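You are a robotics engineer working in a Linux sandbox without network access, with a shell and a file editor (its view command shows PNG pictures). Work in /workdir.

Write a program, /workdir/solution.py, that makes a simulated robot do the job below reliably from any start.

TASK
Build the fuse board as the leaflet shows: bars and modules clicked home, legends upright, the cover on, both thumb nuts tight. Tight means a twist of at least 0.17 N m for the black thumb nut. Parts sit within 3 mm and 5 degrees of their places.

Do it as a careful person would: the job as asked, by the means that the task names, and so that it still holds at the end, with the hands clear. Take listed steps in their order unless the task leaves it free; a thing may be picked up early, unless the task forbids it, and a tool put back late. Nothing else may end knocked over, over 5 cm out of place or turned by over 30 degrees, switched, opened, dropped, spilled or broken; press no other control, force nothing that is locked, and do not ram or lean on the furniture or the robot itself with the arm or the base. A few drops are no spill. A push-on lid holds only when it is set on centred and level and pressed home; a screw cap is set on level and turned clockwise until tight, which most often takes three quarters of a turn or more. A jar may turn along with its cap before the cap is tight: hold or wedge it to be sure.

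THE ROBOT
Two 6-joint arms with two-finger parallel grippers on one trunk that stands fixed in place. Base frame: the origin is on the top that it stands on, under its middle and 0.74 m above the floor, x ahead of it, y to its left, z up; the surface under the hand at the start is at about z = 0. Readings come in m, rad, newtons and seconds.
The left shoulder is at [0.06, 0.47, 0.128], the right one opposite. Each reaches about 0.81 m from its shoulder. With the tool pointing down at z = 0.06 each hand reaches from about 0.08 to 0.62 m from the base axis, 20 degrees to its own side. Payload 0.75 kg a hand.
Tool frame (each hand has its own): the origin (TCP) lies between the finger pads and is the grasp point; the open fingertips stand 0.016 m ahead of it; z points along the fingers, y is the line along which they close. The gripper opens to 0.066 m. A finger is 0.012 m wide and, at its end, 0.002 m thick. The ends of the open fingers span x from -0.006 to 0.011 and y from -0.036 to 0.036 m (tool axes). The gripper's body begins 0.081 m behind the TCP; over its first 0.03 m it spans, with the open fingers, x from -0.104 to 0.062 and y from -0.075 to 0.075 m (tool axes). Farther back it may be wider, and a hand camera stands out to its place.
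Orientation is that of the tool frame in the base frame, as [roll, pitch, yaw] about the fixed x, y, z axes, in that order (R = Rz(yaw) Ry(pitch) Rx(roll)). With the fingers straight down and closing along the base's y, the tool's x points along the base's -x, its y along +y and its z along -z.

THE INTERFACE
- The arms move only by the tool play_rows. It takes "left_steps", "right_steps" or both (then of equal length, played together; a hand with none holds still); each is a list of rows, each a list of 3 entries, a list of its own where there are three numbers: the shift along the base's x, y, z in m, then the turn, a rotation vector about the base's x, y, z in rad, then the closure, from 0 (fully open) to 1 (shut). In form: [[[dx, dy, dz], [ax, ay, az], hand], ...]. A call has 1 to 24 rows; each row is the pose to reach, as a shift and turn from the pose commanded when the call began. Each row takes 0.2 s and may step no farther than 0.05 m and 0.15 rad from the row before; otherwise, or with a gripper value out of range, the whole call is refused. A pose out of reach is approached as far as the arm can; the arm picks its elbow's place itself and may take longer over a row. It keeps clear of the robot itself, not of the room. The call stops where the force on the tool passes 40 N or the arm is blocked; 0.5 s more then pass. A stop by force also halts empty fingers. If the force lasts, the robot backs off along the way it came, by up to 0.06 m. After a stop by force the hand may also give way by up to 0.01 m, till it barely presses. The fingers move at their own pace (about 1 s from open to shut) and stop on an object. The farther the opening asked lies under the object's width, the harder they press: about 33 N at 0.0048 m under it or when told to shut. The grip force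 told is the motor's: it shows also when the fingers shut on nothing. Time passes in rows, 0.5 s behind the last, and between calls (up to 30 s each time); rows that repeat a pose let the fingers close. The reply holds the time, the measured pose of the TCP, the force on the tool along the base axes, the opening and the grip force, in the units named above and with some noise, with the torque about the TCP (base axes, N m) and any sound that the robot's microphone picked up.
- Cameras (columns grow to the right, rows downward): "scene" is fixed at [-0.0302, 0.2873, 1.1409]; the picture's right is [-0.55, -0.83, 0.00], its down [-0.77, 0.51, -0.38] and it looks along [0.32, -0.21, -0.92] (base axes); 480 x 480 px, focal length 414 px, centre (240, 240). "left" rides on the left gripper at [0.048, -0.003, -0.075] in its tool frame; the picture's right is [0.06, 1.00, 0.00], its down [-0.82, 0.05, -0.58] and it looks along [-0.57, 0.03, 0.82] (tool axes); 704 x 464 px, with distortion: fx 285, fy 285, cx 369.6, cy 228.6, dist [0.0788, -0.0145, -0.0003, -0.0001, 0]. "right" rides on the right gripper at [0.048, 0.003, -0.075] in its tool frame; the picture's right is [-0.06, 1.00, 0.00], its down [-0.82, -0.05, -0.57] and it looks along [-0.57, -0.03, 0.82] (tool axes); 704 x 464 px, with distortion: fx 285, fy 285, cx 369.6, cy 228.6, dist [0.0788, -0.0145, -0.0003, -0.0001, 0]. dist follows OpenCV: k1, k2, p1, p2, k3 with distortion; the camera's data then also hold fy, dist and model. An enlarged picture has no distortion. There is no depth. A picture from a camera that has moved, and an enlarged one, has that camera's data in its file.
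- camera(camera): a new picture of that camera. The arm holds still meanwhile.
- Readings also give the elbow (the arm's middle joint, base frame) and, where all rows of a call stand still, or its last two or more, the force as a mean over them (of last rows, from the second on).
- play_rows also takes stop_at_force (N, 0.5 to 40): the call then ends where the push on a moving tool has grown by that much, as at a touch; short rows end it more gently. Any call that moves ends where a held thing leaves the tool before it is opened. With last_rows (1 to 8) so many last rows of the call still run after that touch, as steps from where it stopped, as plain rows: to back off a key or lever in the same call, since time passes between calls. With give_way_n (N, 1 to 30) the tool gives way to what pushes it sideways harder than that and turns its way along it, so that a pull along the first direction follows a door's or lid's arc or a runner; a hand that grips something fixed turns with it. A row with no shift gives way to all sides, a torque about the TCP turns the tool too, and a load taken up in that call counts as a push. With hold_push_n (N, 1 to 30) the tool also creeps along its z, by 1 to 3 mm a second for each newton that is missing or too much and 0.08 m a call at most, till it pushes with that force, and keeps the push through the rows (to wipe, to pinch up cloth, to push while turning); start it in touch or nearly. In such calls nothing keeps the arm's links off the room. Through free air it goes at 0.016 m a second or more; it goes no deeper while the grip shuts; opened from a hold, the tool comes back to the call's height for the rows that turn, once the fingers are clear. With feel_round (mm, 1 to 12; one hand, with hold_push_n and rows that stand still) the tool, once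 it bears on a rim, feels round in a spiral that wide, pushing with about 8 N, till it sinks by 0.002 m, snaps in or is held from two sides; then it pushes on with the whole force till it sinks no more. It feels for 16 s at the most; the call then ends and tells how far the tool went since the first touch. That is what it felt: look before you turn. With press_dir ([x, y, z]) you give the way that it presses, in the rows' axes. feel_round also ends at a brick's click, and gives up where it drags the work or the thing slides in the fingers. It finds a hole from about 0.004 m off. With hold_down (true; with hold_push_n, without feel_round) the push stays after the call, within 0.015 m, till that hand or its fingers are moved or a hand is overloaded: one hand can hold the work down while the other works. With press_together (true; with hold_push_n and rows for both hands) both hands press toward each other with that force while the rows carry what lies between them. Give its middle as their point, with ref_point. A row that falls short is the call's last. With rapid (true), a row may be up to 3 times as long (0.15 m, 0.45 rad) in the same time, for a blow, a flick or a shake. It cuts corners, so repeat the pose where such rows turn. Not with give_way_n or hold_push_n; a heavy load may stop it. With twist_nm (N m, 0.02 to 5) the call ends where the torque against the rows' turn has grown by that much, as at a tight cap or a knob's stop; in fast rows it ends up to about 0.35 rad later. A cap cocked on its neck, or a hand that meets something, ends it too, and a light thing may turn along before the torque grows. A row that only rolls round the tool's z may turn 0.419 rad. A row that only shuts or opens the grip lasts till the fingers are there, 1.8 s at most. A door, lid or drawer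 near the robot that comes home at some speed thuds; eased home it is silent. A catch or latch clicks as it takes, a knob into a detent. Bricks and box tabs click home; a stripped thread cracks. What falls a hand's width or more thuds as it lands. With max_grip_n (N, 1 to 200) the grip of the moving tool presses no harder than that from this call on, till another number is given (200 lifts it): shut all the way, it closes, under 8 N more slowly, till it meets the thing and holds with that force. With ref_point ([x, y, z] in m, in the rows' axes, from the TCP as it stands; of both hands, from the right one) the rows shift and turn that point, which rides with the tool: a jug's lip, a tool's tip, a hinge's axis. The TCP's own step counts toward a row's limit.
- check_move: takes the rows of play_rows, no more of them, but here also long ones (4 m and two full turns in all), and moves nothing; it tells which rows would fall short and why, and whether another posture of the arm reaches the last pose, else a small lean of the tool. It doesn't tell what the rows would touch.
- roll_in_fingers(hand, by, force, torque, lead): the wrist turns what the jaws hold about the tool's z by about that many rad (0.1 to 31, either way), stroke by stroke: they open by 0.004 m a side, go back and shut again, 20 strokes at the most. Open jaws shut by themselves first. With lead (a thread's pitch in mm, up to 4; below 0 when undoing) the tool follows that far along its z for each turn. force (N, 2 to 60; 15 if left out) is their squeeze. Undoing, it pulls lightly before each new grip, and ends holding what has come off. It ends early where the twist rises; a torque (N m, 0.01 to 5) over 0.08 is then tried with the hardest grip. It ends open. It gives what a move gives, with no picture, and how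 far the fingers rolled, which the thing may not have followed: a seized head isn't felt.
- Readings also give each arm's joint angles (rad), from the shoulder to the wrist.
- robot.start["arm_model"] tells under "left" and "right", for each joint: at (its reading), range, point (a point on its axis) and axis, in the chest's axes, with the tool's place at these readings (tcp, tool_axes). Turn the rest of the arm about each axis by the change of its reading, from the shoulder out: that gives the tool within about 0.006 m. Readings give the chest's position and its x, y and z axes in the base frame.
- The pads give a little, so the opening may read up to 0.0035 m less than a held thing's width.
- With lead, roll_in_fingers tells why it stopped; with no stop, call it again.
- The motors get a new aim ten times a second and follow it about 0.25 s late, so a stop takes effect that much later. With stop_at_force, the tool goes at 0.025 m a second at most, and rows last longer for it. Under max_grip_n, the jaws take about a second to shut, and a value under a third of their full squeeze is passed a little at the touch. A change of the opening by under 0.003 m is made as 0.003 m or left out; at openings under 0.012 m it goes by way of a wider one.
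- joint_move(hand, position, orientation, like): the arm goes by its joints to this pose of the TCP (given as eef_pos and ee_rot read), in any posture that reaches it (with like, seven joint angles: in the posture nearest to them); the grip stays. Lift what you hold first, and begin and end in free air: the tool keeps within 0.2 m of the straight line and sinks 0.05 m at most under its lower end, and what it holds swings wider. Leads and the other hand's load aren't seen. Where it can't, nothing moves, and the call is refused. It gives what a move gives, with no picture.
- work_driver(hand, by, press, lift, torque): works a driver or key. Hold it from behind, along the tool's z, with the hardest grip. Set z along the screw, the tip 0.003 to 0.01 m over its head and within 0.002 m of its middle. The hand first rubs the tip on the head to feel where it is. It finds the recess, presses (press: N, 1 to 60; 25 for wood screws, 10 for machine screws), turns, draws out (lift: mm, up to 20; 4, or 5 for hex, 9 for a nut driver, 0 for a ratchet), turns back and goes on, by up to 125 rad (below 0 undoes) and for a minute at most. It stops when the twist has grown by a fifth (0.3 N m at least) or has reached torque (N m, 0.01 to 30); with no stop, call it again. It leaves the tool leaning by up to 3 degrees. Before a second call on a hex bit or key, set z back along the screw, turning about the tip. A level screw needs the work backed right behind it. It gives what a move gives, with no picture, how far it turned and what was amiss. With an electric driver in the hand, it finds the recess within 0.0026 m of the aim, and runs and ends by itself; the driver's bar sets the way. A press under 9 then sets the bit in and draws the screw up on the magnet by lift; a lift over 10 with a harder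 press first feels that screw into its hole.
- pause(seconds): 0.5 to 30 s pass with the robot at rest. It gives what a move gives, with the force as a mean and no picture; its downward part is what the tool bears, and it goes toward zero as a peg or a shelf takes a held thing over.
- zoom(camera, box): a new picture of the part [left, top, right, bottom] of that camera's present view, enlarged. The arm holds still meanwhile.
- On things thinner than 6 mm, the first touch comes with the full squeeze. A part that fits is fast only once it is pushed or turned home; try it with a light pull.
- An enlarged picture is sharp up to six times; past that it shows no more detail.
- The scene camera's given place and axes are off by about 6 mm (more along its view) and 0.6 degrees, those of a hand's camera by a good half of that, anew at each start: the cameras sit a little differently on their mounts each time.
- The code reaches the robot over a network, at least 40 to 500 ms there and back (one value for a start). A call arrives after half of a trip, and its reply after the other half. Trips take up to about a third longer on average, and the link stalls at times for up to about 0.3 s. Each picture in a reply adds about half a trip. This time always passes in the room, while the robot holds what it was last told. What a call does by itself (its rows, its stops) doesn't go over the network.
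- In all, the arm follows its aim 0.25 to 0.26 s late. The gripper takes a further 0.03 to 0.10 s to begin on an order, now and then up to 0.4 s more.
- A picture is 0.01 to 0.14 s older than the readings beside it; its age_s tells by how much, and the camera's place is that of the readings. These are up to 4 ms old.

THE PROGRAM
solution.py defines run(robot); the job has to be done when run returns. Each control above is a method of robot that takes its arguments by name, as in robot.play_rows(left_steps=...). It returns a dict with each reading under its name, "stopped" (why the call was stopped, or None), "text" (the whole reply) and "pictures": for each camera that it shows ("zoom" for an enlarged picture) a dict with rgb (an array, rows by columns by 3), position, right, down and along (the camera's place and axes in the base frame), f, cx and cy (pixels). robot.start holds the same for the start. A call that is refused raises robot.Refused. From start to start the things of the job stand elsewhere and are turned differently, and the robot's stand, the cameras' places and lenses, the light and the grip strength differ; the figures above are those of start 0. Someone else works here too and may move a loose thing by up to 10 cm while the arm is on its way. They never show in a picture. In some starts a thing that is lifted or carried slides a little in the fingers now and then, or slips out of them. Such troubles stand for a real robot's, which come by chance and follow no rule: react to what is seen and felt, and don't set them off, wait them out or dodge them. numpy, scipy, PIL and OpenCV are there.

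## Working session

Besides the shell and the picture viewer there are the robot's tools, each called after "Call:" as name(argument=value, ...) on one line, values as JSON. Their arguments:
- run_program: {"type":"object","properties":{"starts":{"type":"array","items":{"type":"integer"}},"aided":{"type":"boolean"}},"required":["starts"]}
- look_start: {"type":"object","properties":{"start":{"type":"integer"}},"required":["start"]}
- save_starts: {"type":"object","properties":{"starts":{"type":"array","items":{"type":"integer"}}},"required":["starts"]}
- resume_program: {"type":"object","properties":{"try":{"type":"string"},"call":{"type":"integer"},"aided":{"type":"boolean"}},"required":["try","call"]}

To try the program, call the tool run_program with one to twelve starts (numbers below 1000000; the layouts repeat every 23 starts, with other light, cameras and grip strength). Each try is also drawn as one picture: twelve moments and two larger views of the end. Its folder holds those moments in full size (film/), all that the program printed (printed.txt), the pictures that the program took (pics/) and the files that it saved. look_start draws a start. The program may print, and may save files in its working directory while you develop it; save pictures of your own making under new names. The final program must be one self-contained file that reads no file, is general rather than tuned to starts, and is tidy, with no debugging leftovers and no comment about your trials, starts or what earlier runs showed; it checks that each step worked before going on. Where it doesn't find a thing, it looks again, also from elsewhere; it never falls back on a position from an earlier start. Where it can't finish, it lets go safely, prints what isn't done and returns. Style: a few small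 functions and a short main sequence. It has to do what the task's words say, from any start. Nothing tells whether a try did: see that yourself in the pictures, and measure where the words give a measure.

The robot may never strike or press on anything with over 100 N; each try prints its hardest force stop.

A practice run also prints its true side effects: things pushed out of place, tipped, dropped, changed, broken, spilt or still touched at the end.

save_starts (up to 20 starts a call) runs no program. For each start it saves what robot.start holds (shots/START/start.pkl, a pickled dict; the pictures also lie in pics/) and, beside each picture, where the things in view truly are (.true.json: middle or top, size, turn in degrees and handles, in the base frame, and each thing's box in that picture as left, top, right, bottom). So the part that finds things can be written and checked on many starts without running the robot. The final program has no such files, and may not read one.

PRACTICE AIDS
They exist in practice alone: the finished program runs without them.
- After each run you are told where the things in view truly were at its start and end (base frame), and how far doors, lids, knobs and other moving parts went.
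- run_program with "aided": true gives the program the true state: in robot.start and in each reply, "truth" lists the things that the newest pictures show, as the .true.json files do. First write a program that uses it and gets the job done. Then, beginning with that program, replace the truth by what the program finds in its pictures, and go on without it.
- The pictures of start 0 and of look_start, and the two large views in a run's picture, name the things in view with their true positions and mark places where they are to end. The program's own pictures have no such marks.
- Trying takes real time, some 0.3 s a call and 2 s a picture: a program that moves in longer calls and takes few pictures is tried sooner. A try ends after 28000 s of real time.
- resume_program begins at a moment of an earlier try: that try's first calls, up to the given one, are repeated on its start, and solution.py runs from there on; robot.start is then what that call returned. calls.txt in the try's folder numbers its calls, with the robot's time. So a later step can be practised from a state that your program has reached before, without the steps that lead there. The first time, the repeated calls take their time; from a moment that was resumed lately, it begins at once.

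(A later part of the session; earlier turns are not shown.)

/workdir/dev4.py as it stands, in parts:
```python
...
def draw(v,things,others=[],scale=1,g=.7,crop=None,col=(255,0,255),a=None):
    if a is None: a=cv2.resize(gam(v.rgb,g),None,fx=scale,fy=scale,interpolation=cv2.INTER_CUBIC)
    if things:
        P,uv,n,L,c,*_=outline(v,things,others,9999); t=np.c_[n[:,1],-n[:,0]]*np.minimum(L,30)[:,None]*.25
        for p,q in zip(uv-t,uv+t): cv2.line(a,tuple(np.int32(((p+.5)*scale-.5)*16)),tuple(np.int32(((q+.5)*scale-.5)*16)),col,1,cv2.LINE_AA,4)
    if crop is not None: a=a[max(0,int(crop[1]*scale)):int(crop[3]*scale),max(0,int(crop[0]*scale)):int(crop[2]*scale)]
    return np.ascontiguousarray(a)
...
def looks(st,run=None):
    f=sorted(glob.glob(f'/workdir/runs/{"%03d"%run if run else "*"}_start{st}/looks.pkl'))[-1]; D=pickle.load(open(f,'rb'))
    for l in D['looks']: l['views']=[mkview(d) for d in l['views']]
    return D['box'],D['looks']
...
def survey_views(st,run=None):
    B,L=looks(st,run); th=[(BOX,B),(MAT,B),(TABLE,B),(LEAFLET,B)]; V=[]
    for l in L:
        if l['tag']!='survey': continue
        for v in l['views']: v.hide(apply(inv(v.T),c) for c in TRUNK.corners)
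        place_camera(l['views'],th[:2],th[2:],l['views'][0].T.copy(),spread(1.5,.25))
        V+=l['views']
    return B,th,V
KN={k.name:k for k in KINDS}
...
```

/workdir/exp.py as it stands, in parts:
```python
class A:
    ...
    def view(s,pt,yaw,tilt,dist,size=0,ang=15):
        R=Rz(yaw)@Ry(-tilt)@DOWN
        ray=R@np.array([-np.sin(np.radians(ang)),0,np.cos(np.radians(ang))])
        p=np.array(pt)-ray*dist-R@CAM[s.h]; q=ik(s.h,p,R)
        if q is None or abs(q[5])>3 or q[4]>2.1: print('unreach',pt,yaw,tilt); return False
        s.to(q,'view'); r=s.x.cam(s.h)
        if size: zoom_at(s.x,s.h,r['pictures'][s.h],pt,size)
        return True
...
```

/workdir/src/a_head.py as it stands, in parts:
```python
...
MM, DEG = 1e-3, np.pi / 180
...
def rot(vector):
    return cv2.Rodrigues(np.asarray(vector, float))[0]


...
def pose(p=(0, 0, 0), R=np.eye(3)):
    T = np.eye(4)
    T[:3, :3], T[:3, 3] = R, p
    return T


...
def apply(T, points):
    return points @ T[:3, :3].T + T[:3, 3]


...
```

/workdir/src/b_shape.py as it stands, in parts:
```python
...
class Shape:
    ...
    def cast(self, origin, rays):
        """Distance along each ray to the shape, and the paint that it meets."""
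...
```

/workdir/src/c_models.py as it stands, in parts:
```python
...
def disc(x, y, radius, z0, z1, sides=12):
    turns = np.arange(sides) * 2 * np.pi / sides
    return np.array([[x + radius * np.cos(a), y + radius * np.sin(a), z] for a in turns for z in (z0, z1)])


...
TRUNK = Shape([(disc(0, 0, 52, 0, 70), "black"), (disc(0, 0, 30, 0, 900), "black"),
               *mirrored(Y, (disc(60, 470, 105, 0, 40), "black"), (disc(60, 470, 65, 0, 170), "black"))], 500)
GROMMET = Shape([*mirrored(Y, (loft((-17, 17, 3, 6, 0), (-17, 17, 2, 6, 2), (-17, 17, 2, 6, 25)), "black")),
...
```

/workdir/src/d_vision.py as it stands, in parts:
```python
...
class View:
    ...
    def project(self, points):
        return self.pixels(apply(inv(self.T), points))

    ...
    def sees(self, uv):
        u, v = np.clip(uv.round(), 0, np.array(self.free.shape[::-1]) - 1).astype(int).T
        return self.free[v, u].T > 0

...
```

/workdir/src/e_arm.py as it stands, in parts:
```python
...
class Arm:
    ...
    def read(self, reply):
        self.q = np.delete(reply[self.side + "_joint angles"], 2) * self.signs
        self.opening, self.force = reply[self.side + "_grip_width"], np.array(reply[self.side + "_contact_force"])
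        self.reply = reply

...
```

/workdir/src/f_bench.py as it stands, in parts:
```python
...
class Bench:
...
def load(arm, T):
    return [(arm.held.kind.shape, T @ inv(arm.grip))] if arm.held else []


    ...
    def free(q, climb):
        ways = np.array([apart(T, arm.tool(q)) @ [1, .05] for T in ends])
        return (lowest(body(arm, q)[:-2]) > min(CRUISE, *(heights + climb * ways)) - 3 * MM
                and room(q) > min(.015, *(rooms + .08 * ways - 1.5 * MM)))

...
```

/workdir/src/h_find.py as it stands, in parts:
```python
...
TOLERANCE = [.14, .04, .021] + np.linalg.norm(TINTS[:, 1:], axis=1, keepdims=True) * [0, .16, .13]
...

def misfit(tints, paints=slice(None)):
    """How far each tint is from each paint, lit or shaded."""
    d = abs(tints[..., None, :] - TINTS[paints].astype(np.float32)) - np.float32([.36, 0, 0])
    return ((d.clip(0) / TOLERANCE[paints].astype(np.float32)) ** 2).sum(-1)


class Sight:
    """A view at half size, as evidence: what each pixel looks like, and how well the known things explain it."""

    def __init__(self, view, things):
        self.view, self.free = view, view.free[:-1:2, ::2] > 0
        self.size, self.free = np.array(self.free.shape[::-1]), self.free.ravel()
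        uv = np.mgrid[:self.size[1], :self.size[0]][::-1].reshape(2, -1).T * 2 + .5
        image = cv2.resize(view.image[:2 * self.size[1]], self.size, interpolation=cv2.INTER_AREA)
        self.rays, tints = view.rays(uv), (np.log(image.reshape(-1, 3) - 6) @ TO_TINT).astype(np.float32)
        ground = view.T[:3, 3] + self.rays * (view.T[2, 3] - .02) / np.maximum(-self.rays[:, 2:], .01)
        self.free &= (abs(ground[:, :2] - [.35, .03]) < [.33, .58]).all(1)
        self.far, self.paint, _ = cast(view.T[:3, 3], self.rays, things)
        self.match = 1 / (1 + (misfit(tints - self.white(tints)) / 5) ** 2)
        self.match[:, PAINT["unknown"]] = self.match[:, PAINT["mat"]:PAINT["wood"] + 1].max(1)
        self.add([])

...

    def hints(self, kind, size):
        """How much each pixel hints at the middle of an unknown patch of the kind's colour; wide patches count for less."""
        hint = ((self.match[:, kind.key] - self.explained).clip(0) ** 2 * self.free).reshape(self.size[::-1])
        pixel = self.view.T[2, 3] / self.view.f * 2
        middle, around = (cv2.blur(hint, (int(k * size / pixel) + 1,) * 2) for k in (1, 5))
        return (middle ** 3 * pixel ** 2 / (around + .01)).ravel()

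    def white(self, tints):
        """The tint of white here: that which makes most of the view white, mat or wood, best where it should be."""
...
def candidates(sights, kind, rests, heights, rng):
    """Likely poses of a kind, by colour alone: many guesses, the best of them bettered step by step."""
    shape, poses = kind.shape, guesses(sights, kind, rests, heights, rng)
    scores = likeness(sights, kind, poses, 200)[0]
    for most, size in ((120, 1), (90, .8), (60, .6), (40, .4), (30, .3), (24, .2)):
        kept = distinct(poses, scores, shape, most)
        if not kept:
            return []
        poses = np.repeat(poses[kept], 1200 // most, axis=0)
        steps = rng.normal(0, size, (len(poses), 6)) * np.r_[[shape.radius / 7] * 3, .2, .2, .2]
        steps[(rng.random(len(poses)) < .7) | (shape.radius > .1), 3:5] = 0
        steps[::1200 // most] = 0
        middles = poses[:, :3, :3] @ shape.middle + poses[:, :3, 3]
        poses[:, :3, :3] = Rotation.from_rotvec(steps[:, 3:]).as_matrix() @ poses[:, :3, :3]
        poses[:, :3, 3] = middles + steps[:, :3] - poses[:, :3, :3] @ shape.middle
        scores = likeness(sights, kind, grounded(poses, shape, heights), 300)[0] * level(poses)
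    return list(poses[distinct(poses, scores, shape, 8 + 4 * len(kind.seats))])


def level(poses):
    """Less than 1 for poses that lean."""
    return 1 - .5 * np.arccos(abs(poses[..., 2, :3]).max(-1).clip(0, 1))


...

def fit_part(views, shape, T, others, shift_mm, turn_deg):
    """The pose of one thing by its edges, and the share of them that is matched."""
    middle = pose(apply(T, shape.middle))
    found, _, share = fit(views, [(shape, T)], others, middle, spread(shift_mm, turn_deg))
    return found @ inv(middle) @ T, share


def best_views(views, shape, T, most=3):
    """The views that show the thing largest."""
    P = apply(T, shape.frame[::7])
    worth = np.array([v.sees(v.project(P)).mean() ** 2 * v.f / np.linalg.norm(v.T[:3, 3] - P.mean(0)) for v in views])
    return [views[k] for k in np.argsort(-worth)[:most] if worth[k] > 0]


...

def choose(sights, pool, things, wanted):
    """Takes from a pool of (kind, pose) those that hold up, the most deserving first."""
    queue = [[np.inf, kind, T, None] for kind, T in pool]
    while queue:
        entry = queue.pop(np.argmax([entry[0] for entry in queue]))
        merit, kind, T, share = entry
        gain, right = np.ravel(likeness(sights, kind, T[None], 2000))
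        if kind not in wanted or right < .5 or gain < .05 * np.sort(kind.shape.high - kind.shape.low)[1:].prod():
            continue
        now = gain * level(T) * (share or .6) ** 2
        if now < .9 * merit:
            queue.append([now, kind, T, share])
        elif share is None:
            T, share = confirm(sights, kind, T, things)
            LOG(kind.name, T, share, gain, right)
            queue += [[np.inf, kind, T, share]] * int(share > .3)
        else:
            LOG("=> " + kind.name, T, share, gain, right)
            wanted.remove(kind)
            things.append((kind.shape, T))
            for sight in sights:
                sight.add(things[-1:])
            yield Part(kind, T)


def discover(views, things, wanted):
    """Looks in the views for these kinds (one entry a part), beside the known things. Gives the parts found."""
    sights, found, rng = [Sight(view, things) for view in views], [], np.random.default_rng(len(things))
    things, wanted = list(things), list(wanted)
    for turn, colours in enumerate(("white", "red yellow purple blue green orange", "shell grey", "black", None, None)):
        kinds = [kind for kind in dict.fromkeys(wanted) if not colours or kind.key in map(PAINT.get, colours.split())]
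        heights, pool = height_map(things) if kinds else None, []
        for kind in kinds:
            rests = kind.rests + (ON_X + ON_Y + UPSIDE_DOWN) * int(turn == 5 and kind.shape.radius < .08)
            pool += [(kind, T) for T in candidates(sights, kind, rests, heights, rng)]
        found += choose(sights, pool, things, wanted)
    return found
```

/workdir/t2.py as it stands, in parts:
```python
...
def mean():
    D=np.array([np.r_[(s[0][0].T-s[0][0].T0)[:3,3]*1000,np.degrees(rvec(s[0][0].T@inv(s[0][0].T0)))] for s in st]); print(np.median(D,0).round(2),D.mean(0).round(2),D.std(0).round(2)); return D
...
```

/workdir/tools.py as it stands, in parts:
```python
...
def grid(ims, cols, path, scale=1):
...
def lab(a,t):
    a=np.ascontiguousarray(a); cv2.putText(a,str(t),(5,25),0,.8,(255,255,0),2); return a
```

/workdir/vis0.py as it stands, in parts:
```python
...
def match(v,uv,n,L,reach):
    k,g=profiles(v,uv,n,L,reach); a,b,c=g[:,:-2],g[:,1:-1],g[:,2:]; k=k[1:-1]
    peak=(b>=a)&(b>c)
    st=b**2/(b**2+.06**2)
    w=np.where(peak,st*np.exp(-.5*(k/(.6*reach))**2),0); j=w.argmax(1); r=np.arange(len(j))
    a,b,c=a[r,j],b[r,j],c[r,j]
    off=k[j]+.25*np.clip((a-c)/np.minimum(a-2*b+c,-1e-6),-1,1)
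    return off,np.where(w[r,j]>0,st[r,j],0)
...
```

View /workdir/v/a.png

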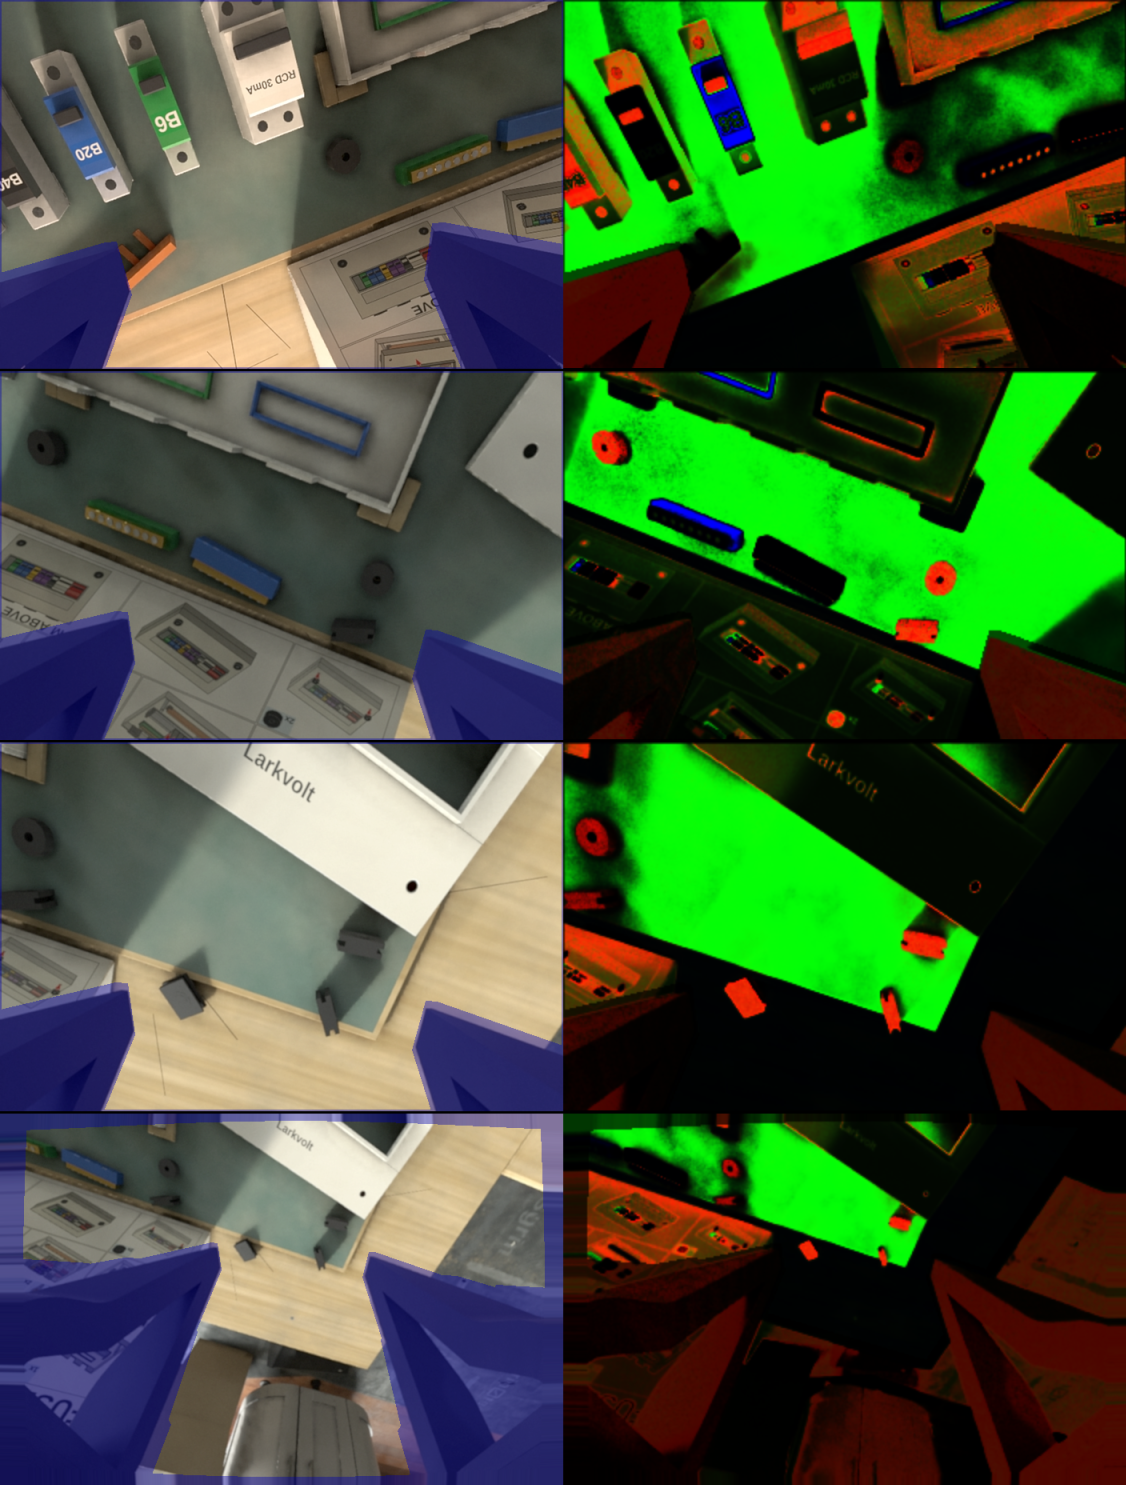

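```bash
cd /workdir && export OMP_NUM_THREADS=1 && python - <<'E'
import re
p='src/h_find.py'; s=open(p).read()
a=s.index('def misfit'); b=s.index('class Sight')
s=s[:a]+'''def misfit(tints, shade):
    """How far each tint is from each paint, in any light between full and its shade."""
    d = abs(tints[:, None] - np.float32(shade[:, None, None] / 2 * X + TINTS))
    d[..., 0] = np.maximum(d[..., 0] - .3 - abs(shade[:, None]) / 2, 0)
    return ((d / np.float32(TOLERANCE)) ** 2).sum(-1)


'''+s[b:]
s=s.replace('''        self.match = 1 / (1 + (misfit(tints - self.white(tints)) / 5) ** 2)
''','''        tints -= self.white(tints)
        self.match = 1 / (1 + (misfit(tints, self.shade(tints)) / 5) ** 2)
''')
s=s.replace('''        pixel = self.view.T[2, 3] / self.view.f * 2
        middle, around = (cv2.blur(hint, (int(k * size / pixel) + 1,) * 2) for k in (1, 5))
        return (middle ** 3 * pixel ** 2 / (around + .01)).ravel()
''','''        middle, around = (self.blur(hint, k * size) for k in (1, 5))
        return middle ** 3 * self.pixel ** 2 / (around + .01)

    def blur(self, values, size):
        return cv2.blur(values.reshape(self.size[::-1]), (int(size / self.pixel) + 1,) * 2).ravel()

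    def shade(self, tints):
        """How much darker than they should be the box, the mat and the table are around each pixel."""
        off = tints - TINTS[self.paint]
        weight = self.free * (self.paint < 3) / (1 + ((off / TOLERANCE[self.paint])[:, 1:] ** 2).sum(1) / 4) ** 2
        return self.blur(weight * off[:, 0], .04) / (self.blur(weight, .04) + .03)
''')
s=s.replace('''hint = ((self.match[:, kind.key] - self.explained).clip(0) ** 2 * self.free).reshape(self.size[::-1])''','''hint = (self.match[:, kind.key] - self.explained).clip(0) ** 2 * self.free''')
s=s.replace('''self.view, self.free = view, view.free[:-1:2, ::2] > 0''','''self.view, self.free, self.pixel = view, view.free[:-1:2, ::2] > 0, view.T[2, 3] / view.f * 2''')
open(p,'w').write(s)
p='src/c_models.py'; s=open(p).read()
s=s.replace('disc(60, 470, 105, 0, 40)','disc(60, 470, 125, 0, 30)')
open(p,'w').write(s)
E
(python t27.py 0 4 1 5 > v/o1.txt 2>&1 & python t27.py 9 13 20 2 > v/o2.txt 2>&1; wait; cat v/o1.txt v/o2.txt | grep -v 'green breaker  .*up .0. 0. 1')
```

```text
start 0 20 24
  ? => grey blank        [ 129. -225.    7.] up [ 1.  -0.   0.2] sh 0.34 g 2815 r 0.89
  BAD => black breaker     [ 371. -313.    8.] up [ 0. -0.  1.] sh 0.53 g 546 r 0.59 3 2 0 180
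  ? => thumb nut         [447. 190.   8.] up [0. 0. 1.] sh 0.50 g 154 r 0.73
  ? => thumb nut         [448. -98.   8.] up [-0. -0.  1.] sh 0.51 g 134 r 0.65
  BAD => grommet           [532. 323.  -2.] up [0.2 0.2 1. ] sh 0.39 g 125 r 0.53 3 16 99 8
start 4 19 25
  BAD => busbar            [ 274. -419.   -0.] up [0.  1.  0.2] sh 0.36 g 2841 r 0.88 5 80 90 1
  ? => thumb nut         [434. 182.   8.] up [0. 0. 1.] sh 0.49 g 170 r 0.71
  ? => thumb nut         [431.  -1.   8.] up [-0. -0.  1.] sh 0.63 g 109 r 0.57
  missing ['grey blank']
start 1 20 22
  ? => grey blank        [ 245. -264.    7.] up [ 0. -0.  1.] sh 0.65 g 1633 r 0.97
  ? => thumb nut         [ 460. -112.    8.] up [-0. -0.  1.] sh 0.65 g 205 r 0.77
  ? => thumb nut         [465. 180.   8.] up [-0. -0.  1.] sh 0.55 g 223 r 0.79
  BAD => grommet           [493. 175.  11.] up [-0.  -0.9  0.3] sh 0.57 g 182 r 0.65 8 71 0 0
start 5 20 24
  BAD => cover             [297. 386.   8.] up [0. 0. 1.] sh 0.59 g 32065 r 0.97 3 0 0 -180
  ? => grey blank        [ 227. -389.   21.] up [ 1.   0.  -0.2] sh 0.37 g 2870 r 0.94
  ? => thumb nut         [ 454. -143.    9.] up [-0. -0.  1.] sh 0.62 g 181 r 0.72
  ? => thumb nut         [362. 207.   9.] up [-0.   0.1  1. ] sh 0.37 g 233 r 0.80
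  BAD => grommet           [317. 205.   8.] up [-0.1  0.1  1. ] sh 0.33 g 174 r 0.71 2 8 0 0
start 9 20 24
  BAD => busbar            [ 395. -400.    8.] up [-0.  0.  1.] sh 0.41 g 451 r 0.59 18 1 0 0
  ? => grey blank        [ 245. -264.    7.] up [0. 0. 1.] sh 0.64 g 1589 r 0.96
  BAD => grommet           [525. 557.   6.] up [-0. -1. -0.] sh 0.55 g 349 r 0.80 176 92 0 11
  BAD => grommet           [571. 586.   6.] up [-0.  1.  0.] sh 0.46 g 383 r 0.88 211 90 0 -79
  BAD => black breaker     [ 375. -319.   -5.] up [-0.  -0.1  1. ] sh 0.42 g 435 r 0.58 15 5 0 179
  BAD => grommet           [600. 609.  -0.] up [ 0. -0.  1.] sh 0.47 g 236 r 0.84 254 2 0 -87
  BAD => grommet           [576. 600.   6.] up [-0. -1. -0.] sh 0.39 g 135 r 0.82 231 92 0 9
  BAD => purple breaker    [ 369. -368.   -6.] up [ 0. -0.  1.] sh 0.33 g 443 r 0.59 15 1 0 0
  ? => thumb nut         [475. 190.   8.] up [-0. -0.  1.] sh 0.53 g 138 r 0.69
  ? => thumb nut         [ 475. -100.    9.] up [-0.  0.  1.] sh 0.51 g 116 r 0.65
start 13 18 24
  BAD => green earth bar   [444.  17.  16.] up [ 0.  -1.  -0.1] sh 0.34 g 887 r 0.76 3 96 90 0
  ? => grey blank        [ 371. -313.   75.] up [ 0. -0. -1.] sh 0.55 g 576 r 0.66
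  ? => thumb nut         [ 454. -149.    6.] up [0. 0. 1.] sh 0.57 g 172 r 0.72
  ? => thumb nut         [475. 190.   8.] up [ 0. -0.  1.] sh 0.57 g 132 r 0.64
  missing ['grommet', 'black breaker']
start 20 19 25
  ? => thumb nut         [475. 190.   9.] up [-0.  0.  1.] sh 0.61 g 209 r 0.78
  ? => thumb nut         [ 486. -111.    8.] up [0. 0. 1.] sh 0.59 g 163 r 0.72
  BAD => grommet           [543. 302.   7.] up [-0.1 -1.   0.1] sh 0.50 g 242 r 0.62 4 82 98 1
  missing ['grey blank']
start 2 20 25
  BAD => green earth bar   [453.  55.  17.] up [-0.  -1.  -0.1] sh 0.42 g 766 r 0.72 4 97 90 0
  ? => grey blank        [ 245. -264.    8.] up [0. 0. 1.] sh 0.62 g 1681 r 0.96
  ? => thumb nut         [465. -86.   9.] up [-0. -0.  1.] sh 0.60 g 176 r 0.74
  ? => thumb nut         [475. 190.   8.] up [-0. -0.  1.] sh 0.50 g 218 r 0.79
  BAD => busbar            [ 526. -288.    2.] up [ 0.1 -0.   1. ] sh 0.31 g 1071 r 0.68 8 4 5 0
```

```bash
cd /workdir && export OMP_NUM_THREADS=1 && cat > t32.py <<'E'
from dev4 import *
import sys
out=[]
for a in sys.argv[1:]:
    st,ks=a.split(':'); st=int(st); B,th,V=survey_views(st)
    P=[(KN[n].shape,T) for n,T in pickle.load(open(f'v/found{st}.pkl','rb'))]
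    out+=[lab(draw(V[int(k)],P+th[:2],th[2:],g=.8),f'{st}:{k}') for k in ks.split(',')]
grid(out,2,'v/a.png',.8)
E
python t32.py 9:5,12 13:1,7,13 4:0,6 20:6
```

```text
(no output)
```

View /workdir/v/a.png

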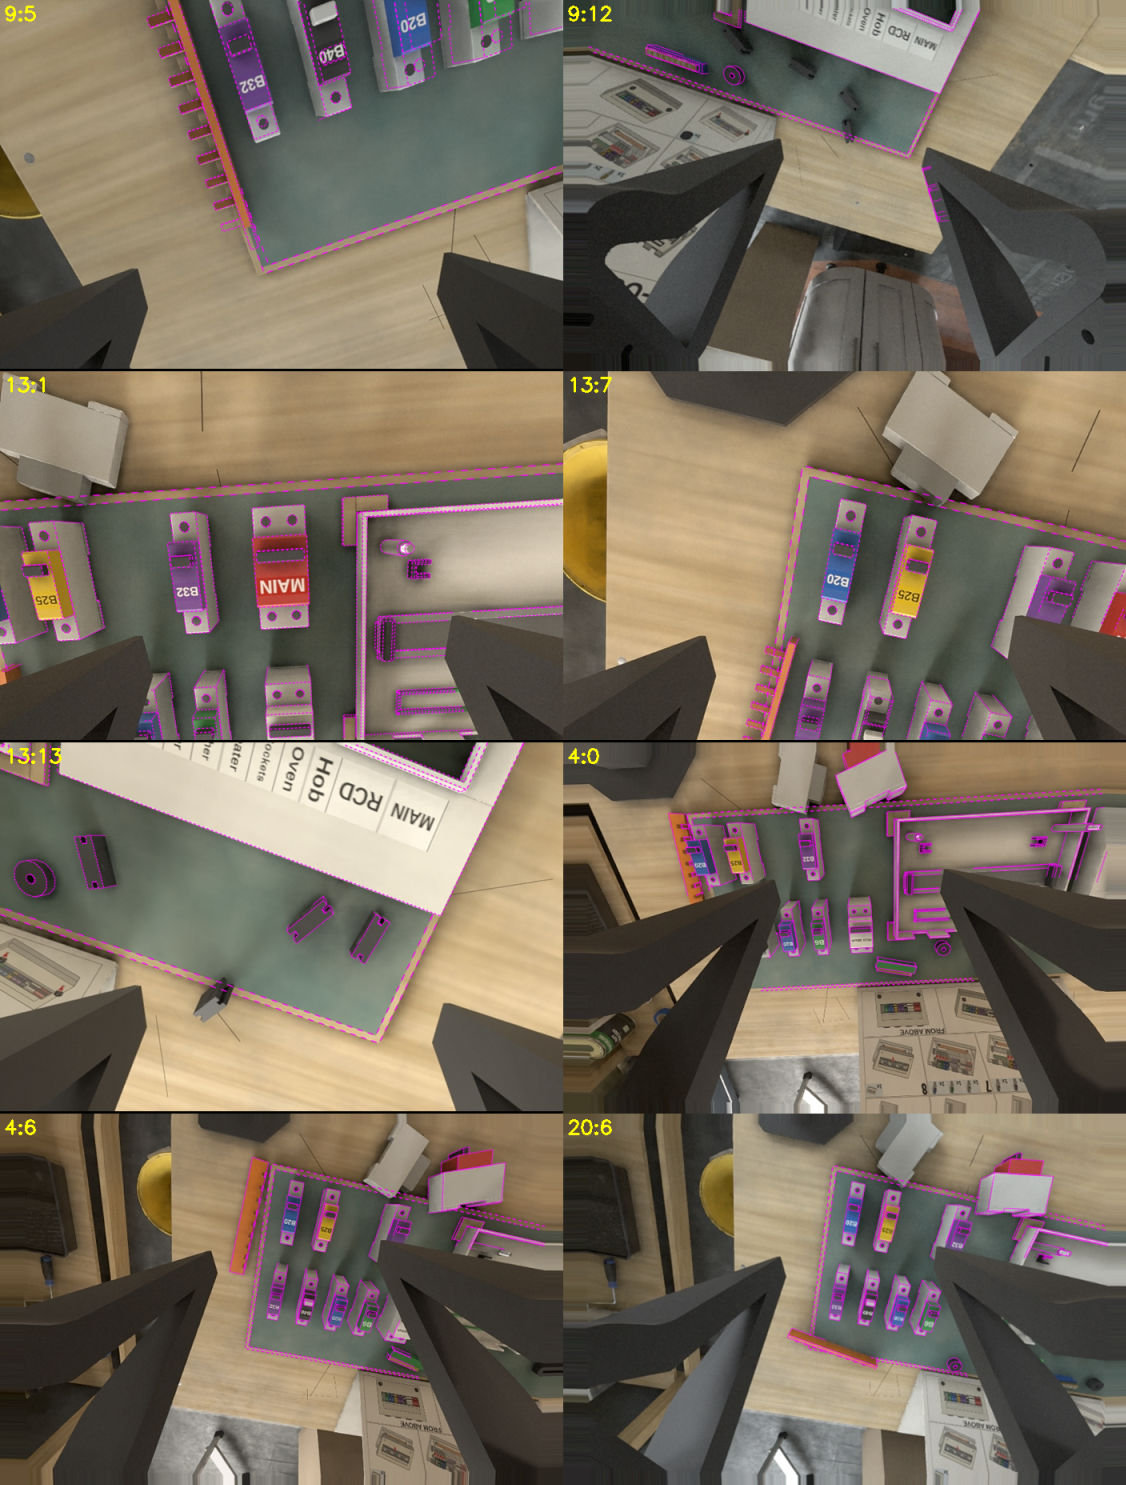

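```bash
cd /workdir && export OMP_NUM_THREADS=1 && (python t27.py 13 > v/o1.txt 2>&1 & python t27.py 20 > v/o2.txt 2>&1; wait; grep -h 'grey\|black' v/o1.txt | head -24; grep -h 'grom' v/o1.txt | head -20;  grep -h 'grey' v/o2.txt | head -24); python - <<'E'
from dev4 import *
for st in (0,4,1,5,9,13,20,2):
    B,L=looks(st)
    print(st,[ (l['side'][0], (l['mount'][:3,3]*1000).round(1).tolist()) for l in L[::8]], [round(l['share'],2) for l in L])
E
```

```text
grey blank           [ 120. -296.    8.] up [1.  0.  0.2] sh 0.26 g 1887 r 0.75
grey blank           [ 127. -285.   10.] up [ 1.   0.  -0.1] sh 0.06 g 1592 r 0.75
grey blank           [ 136. -329.   13.] up [-1.   0.  -0.2] sh 0.09 g 1327 r 0.70
grey blank           [ 151. -343.   21.] up [ 1.  -0.1 -0. ] sh 0.15 g 1272 r 0.68
grey blank           [ 118. -309.    9.] up [-1. -0. -0.] sh 0.05 g 1215 r 0.71
grey blank           [ 371. -313.   75.] up [ 0. -0. -1.] sh 0.55 g 508 r 0.54
=> grey blank        [ 371. -313.   75.] up [ 0. -0. -1.] sh 0.55 g 576 r 0.66
  ? => grey blank        [ 371. -313.   75.] up [ 0. -0. -1.] sh 0.55 g 576 r 0.66
  missing ['grommet', 'black breaker']
grommet              [433. 448.   8.] up [-0. -0.  1.] sh 0.58 g 226 r 0.83
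=> grommet           [433. 448.   8.] up [-0. -0.  1.] sh 0.58 g 231 r 0.82
grommet              [435. 400.   8.] up [0. 0. 1.] sh 0.50 g 202 r 0.79
grommet              [448. 236.   8.] up [-0.  0.  1.] sh 0.48 g 191 r 0.74
=> grommet           [435. 400.   8.] up [0. 0. 1.] sh 0.50 g 198 r 0.78
=> grommet           [448. 236.   8.] up [-0.  0.  1.] sh 0.48 g 198 r 0.74
grommet              [ 163. -553.    7.] up [0.5 0.4 0.8] sh 0.18 g 86 r 0.93
grommet              [ 157. -574.   16.] up [ 0.1 -0.9 -0.4] sh 0.27 g 55 r 0.61
grommet              [ 352. -557.   26.] up [ 0.1  0.1 -1. ] sh 0.13 g 82 r 0.64
grommet              [ 160. -573.    8.] up [-0.3  0.9  0.3] sh 0.14 g 73 r 0.86
grommet              [ 146. -572.   10.] up [ 0.1  1.  -0.2] sh 0.13 g 60 r 0.68
grommet              [ 149. -570.    7.] up [0.2 0.8 0.5] sh 0.14 g 65 r 0.75
grommet              [ 353. -553.    7.] up [-0.2 -1.   0.1] sh 0.14 g 82 r 0.63
grommet              [ 158. -553.    6.] up [-0.1  1.   0.1] sh 0.11 g 57 r 0.63
grommet              [ 349. -569.    6.] up [0.5 0.  0.9] sh 0.08 g 67 r 0.63
grommet              [ 362. -560.   28.] up [-0.5 -0.1 -0.9] sh 0.07 g 57 r 0.53
grommet              [ 148. -575.    7.] up [ 0.1 -1.   0.1] sh 0.10 g 45 r 0.78
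grommet              [ 344. -579.    9.] up [0.3 0.9 0.1] sh 0.09 g 48 r 0.56
  missing ['grommet', 'black breaker']
grey blank           [ 159. -278.   17.] up [-1.   0.1 -0.1] sh 0.27 g 2782 r 0.91
grey blank           [ 136. -347.    8.] up [ 1. -0.  0.] sh 0.06 g 2749 r 0.93
grey blank           [ 109. -342.   11.] up [-1.  0. -0.] sh 0.05 g 2312 r 0.81
grey blank           [  86. -325.    9.] up [ 1.  0. -0.] sh 0.04 g 2296 r 0.90
grey blank           [  80. -311.   10.] up [ 1. -0. -0.] sh 0.05 g 2257 r 0.87
grey blank           [ 181. -337.   61.] up [1.  0.  0.1] sh 0.07 g 874 r 0.65
grey blank           [ 115. -345.    9.] up [-1.  0. -0.] sh 0.06 g 2633 r 0.89
grey blank           [ 134. -341.   10.] up [ 1. -0. -0.] sh 0.04 g 2438 r 0.88
grey blank           [ 159. -278.   17.] up [-1.   0.1 -0.1] sh 0.26 g 2198 r 0.82
grey blank           [ 103. -354.    7.] up [-1.  0.  0.] sh 0.06 g 2097 r 0.91
grey blank           [  98. -266.   10.] up [ 1.  0. -0.] sh 0.10 g 2018 r 0.81
grey blank           [  58. -296.    9.] up [-1.  0.  0.] sh 0.03 g 1847 r 0.90
grey blank           [  69. -326.   10.] up [-1.  0.  0.] sh 0.03 g 1713 r 0.86
grey blank           [ 151. -272.   16.] up [-1.  -0.1  0. ] sh 0.10 g 1655 r 0.77
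grey blank           [  79. -351.   11.] up [ 1.  0. -0.] sh 0.11 g 1644 r 0.85
grey blank           [ 163. -279.   50.] up [-1.   0.1 -0.1] sh 0.17 g 1035 r 0.71
grey blank           [ 164. -306.   76.] up [ 0.1 -0.1 -1. ] sh 0.03 g 973 r 0.79
grey blank           [ 102. -260.   11.] up [0.2 0.3 0.9] sh 0.10 g 1140 r 0.79
grey blank           [ 115. -345.    7.] up [-1. -0.  0.] sh 0.06 g 2622 r 0.89
grey blank           [ 159. -278.   17.] up [-1.   0.1 -0.1] sh 0.28 g 2560 r 0.89
grey blank           [  80. -298.    7.] up [1.  0.  0.1] sh 0.05 g 2411 r 0.91
grey blank           [ 127. -359.    9.] up [-1. -0.  0.] sh 0.06 g 2392 r 0.92
grey blank           [  95. -324.    6.] up [-1.  0.  0.] sh 0.05 g 2320 r 0.88
grey blank           [  97. -273.    8.] up [1.  0.  0.1] sh 0.09 g 1965 r 0.76
0 [('r', [44.8, 3.8, -72.9]), ('l', [50.2, -2.0, -76.0])] [np.float64(0.51), np.float64(0.52), np.float64(0.51), np.float64(0.52), np.float64(0.46), np.float64(0.57), np.float64(0.61), np.float64(0.4), np.float64(0.47), np.float64(0.49), np.float64(0.46), np.float64(0.48), np.float64(0.46), np.float64(0.55), np.float64(0.46), np.float64(0.33)]
4 [('r', [44.8, 1.3, -70.8]), ('l', [50.2, -1.8, -74.4])] [np.float64(0.54), np.float64(0.55), np.float64(0.53), np.float64(0.55), np.float64(0.49), np.float64(0.61), np.float64(0.68), np.float64(0.45), np.float64(0.52), np.float64(0.53), np.float64(0.5), np.float64(0.53), np.float64(0.5), np.float64(0.59), np.float64(0.53), np.float64(0.36)]
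1 [('r', [44.6, -0.1, -73.9]), ('l', [50.5, -5.3, -77.8])] [np.float64(0.53), np.float64(0.54), np.float64(0.51), np.float64(0.54), np.float64(0.48), np.float64(0.59), np.float64(0.69), np.float64(0.46), np.float64(0.53), np.float64(0.55), np.float64(0.53), np.float64(0.56), np.float64(0.52), np.float64(0.6), np.float64(0.5), np.float64(0.37)]
5 [('r', [46.3, 8.2, -71.8]), ('l', [44.9, -2.2, -70.0])] [np.float64(0.55), np.float64(0.57), np.float64(0.52), np.float64(0.55), np.float64(0.47), np.float64(0.61), np.float64(0.66), np.float64(0.38), np.float64(0.53), np.float64(0.54), np.float64(0.51), np.float64(0.54), np.float64(0.51), np.float64(0.59), np.float64(0.55), np.float64(0.37)]
9 [('r', [49.7, 0.8, -73.1]), ('l', [49.3, -3.0, -74.5])] [np.float64(0.53), np.float64(0.53), np.float64(0.51), np.float64(0.53), np.float64(0.47), np.float64(0.58), np.float64(0.5), np.float64(0.37), np.float64(0.52), np.float64(0.5), np.float64(0.51), np.float64(0.52), np.float64(0.52), np.float64(0.58), np.float64(0.57), np.float64(0.31)]
13 [('r', [48.5, -0.8, -72.5]), ('l', [48.4, -5.3, -75.2])] [np.float64(0.54), np.float64(0.54), np.float64(0.52), np.float64(0.53), np.float64(0.5), np.float64(0.6), np.float64(0.53), np.float64(0.39), np.float64(0.5), np.float64(0.52), np.float64(0.49), np.float64(0.51), np.float64(0.51), np.float64(0.6), np.float64(0.55), np.float64(0.35)]
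20 [('r', [49.0, 2.8, -73.7]), ('l', [50.3, -4.8, -75.2])] [np.float64(0.52), np.float64(0.54), np.float64(0.5), np.float64(0.53), np.float64(0.46), np.float64(0.58), np.float64(0.57), np.float64(0.43), np.float64(0.52), np.float64(0.53), np.float64(0.51), np.float64(0.53), np.float64(0.5), np.float64(0.57), np.float64(0.55), np.float64(0.37)]
2 [('r', [49.7, 3.6, -79.3]), ('l', [47.0, -1.8, -73.9])] [np.float64(0.5), np.float64(0.51), np.float64(0.48), np.float64(0.5), np.float64(0.45), np.float64(0.59), np.float64(0.65), np.float64(0.44), np.float64(0.54), np.float64(0.56), np.float64(0.52), np.float64(0.55), np.float64(0.53), np.float64(0.59), np.float64(0.57), np.float64(0.37)]
```

```bash
cd /workdir && export OMP_NUM_THREADS=1 && python - <<'E'
p='src/h_find.py'; s=open(p).read()
s=s.replace('''    def hints(self, kind, size):''','''    def worth(self, shape, T):
        """The area that a thing at this pose would explain anew."""
        far, paint, _ = cast(self.view.T[:3, 3], self.rays, [(shape, T)])
        cells = np.flatnonzero(self.free & (far < self.far + 3 * MM))
        return (self.match[cells, paint[cells]] - self.explained[cells]).sum()

    def hints(self, kind, size):''')
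a=s.index('def level'); b=s.index('def fit_part')
s=s[:a]+'''def usual(kind, poses):
    """Less than 1 for poses that lean, or that the kind does not like to rest in."""
    up = poses[..., 2, :3]
    return (1 - .4 * np.arccos(abs(up).max(-1).clip(0, 1))) * np.where((up @ np.array(kind.rests)[:, 2].T).max(-1) > .7, 1, .7)


def variants(shape):
    """Moves that leave a shape looking much the same: half turns within its bounds, and slides along it."""
    turns = [pose(shape.middle, rot(axis * np.pi)) @ pose(-shape.middle) for axis in (0 * Z, Z, X, Y)]
    return turns + [pose(way * .1 * X * (shape.high - shape.low)) for way in (-1, 1)]


'''+s[b:]
s=s.replace('* level(poses)','* usual(kind, poses)').replace('gain * level(T)','gain * usual(kind, T)')
a=s.index('def best_views'); b=s.index('def choose')
s=s[:a]+'''def best_sights(sights, shape, T, most=3):
    """The sights that show the thing largest."""
    P = apply(T, shape.frame[::7])
    size = np.array([v.sees(v.project(P)).mean() ** 2 * v.f / np.linalg.norm(v.T[:3, 3] - P.mean(0))
                     for v in (sight.view for sight in sights)])
    return [sights[k] for k in np.argsort(-size)[:most] if size[k] > 0]


def confirm(sights, kind, T, others):
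    """Fits a guessed pose by its edges, and takes the variant of it that looks best; gives the share matched too."""
    sights, shape = best_sights(sights, kind.shape, T), kind.shape
    for _ in range(2):
        T, share = fit_part([sight.view for sight in sights], shape, T, others, 2 + shape.radius / MM / 30, 6)
        poses = np.array([T @ move for move in variants(shape)])
        best = np.argmax([sum(sight.worth(shape, P) for sight in sights) for P in poses] * usual(kind, poses)) if share > .2 else 0
        T = poses[best]
        if best == 0:
            break
    return T, share


'''+s[b:]
s=s.replace('int(share > .3)','int(share > .22)')
s=s.replace('''enumerate(("white", "red yellow purple blue green orange", "shell grey", "black", None, None))''','''enumerate(("white", "red yellow purple blue green orange", "shell grey black", None, None))''').replace('turn == 5','turn == 4')
s=s.replace('< [.33, .58]','< [.33, .56]')
open(p,'w').write(s)
E
(python t27.py 0 4 1 5 > v/o1.txt 2>&1 & python t27.py 9 13 20 2 > v/o2.txt 2>&1; wait; cat v/o1.txt v/o2.txt | grep -v '?.*up .-*0. *-*0. *1')
```

```text
start 0 20 25
  ? => grey blank        [ 129. -225.    7.] up [ 1.  -0.   0.2] sh 0.33 g 2886 r 0.91
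  BAD => grommet           [533. 323.  -2.] up [-0.2 -0.2  1. ] sh 0.40 g 127 r 0.53 3 15 99 8
start 4 20 27
  BAD => busbar            [ 274. -418.    6.] up [-0.1  1.   0.2] sh 0.39 g 2753 r 0.87 7 81 90 0
  ? => grey blank        [ 140. -257.   12.] up [-1.  -0.1  0. ] sh 0.27 g 1598 r 0.64
  ? => thumb nut         [431.  -1.   8.] up [ 0. -0.  1.] sh 0.64 g 113 r 0.57
  BAD => grommet           [429. 310.   8.] up [-0.  -0.1  1. ] sh 0.46 g 86 r 0.55 3 7 0 0
start 1 20 27
  BAD => green earth bar   [444.  97.  16.] up [ 0.   1.  -0.2] sh 0.41 g 882 r 0.77 3 100 90 -1
start 5 20 28
  ? => grey blank        [ 227. -389.   21.] up [ 1.   0.  -0.2] sh 0.37 g 2836 r 0.94
  ? => thumb nut         [363. 207.   9.] up [-0.1 -0.   1. ] sh 0.37 g 236 r 0.81
start 9 20 27
  BAD => purple breaker    [ 368. -368.   -6.] up [ 0. -0.  1.] sh 0.39 g 451 r 0.59 15 1 0 0
  BAD => black breaker     [510. 601.  11.] up [-1.   0.1 -0. ] sh 0.38 g 818 r 0.77 904 92 0 146
  BAD => grommet           [509. 521.  -0.] up [-0.1  1.   0.2] sh 0.59 g 243 r 0.73 159 77 0 -19
  BAD => grommet           [290. 241.  47.] up [-0.1  0.4  0.9] sh 0.53 g 301 r 0.85 156 22 0 -70
  BAD => grommet           [584. 600.   6.] up [-0.  1. -0.] sh 0.48 g 268 r 0.93 230 91 0 -80
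  BAD => grommet           [542. 539.   5.] up [0. 1. 0.] sh 0.50 g 54 r 0.66 177 88 0 11
  ? => thumb nut         [475. 190.   9.] up [ 0. -0.  1.] sh 0.55 g 137 r 0.68
start 13 19 27
  ? => grey blank        [ 120. -296.    6.] up [1.  0.  0.2] sh 0.26 g 1951 r 0.75
  missing ['grommet']
start 20 20 26
  BAD => grommet           [542. 302.   8.] up [0.2 1.  0.1] sh 0.52 g 229 r 0.61 4 82 98 0
  ? => thumb nut         [ 486. -111.    9.] up [ 0. -0.  1.] sh 0.58 g 163 r 0.72
  ? => grey blank        [ 159. -278.   16.] up [-1.   0.1 -0.1] sh 0.26 g 2767 r 0.91
start 2 20 26
  BAD => green earth bar   [453.  55.  17.] up [ 0.   1.  -0.1] sh 0.42 g 749 r 0.71 4 97 90 0
  ? => thumb nut         [475. 190.   8.] up [ 0. -0.  1.] sh 0.50 g 213 r 0.79
```

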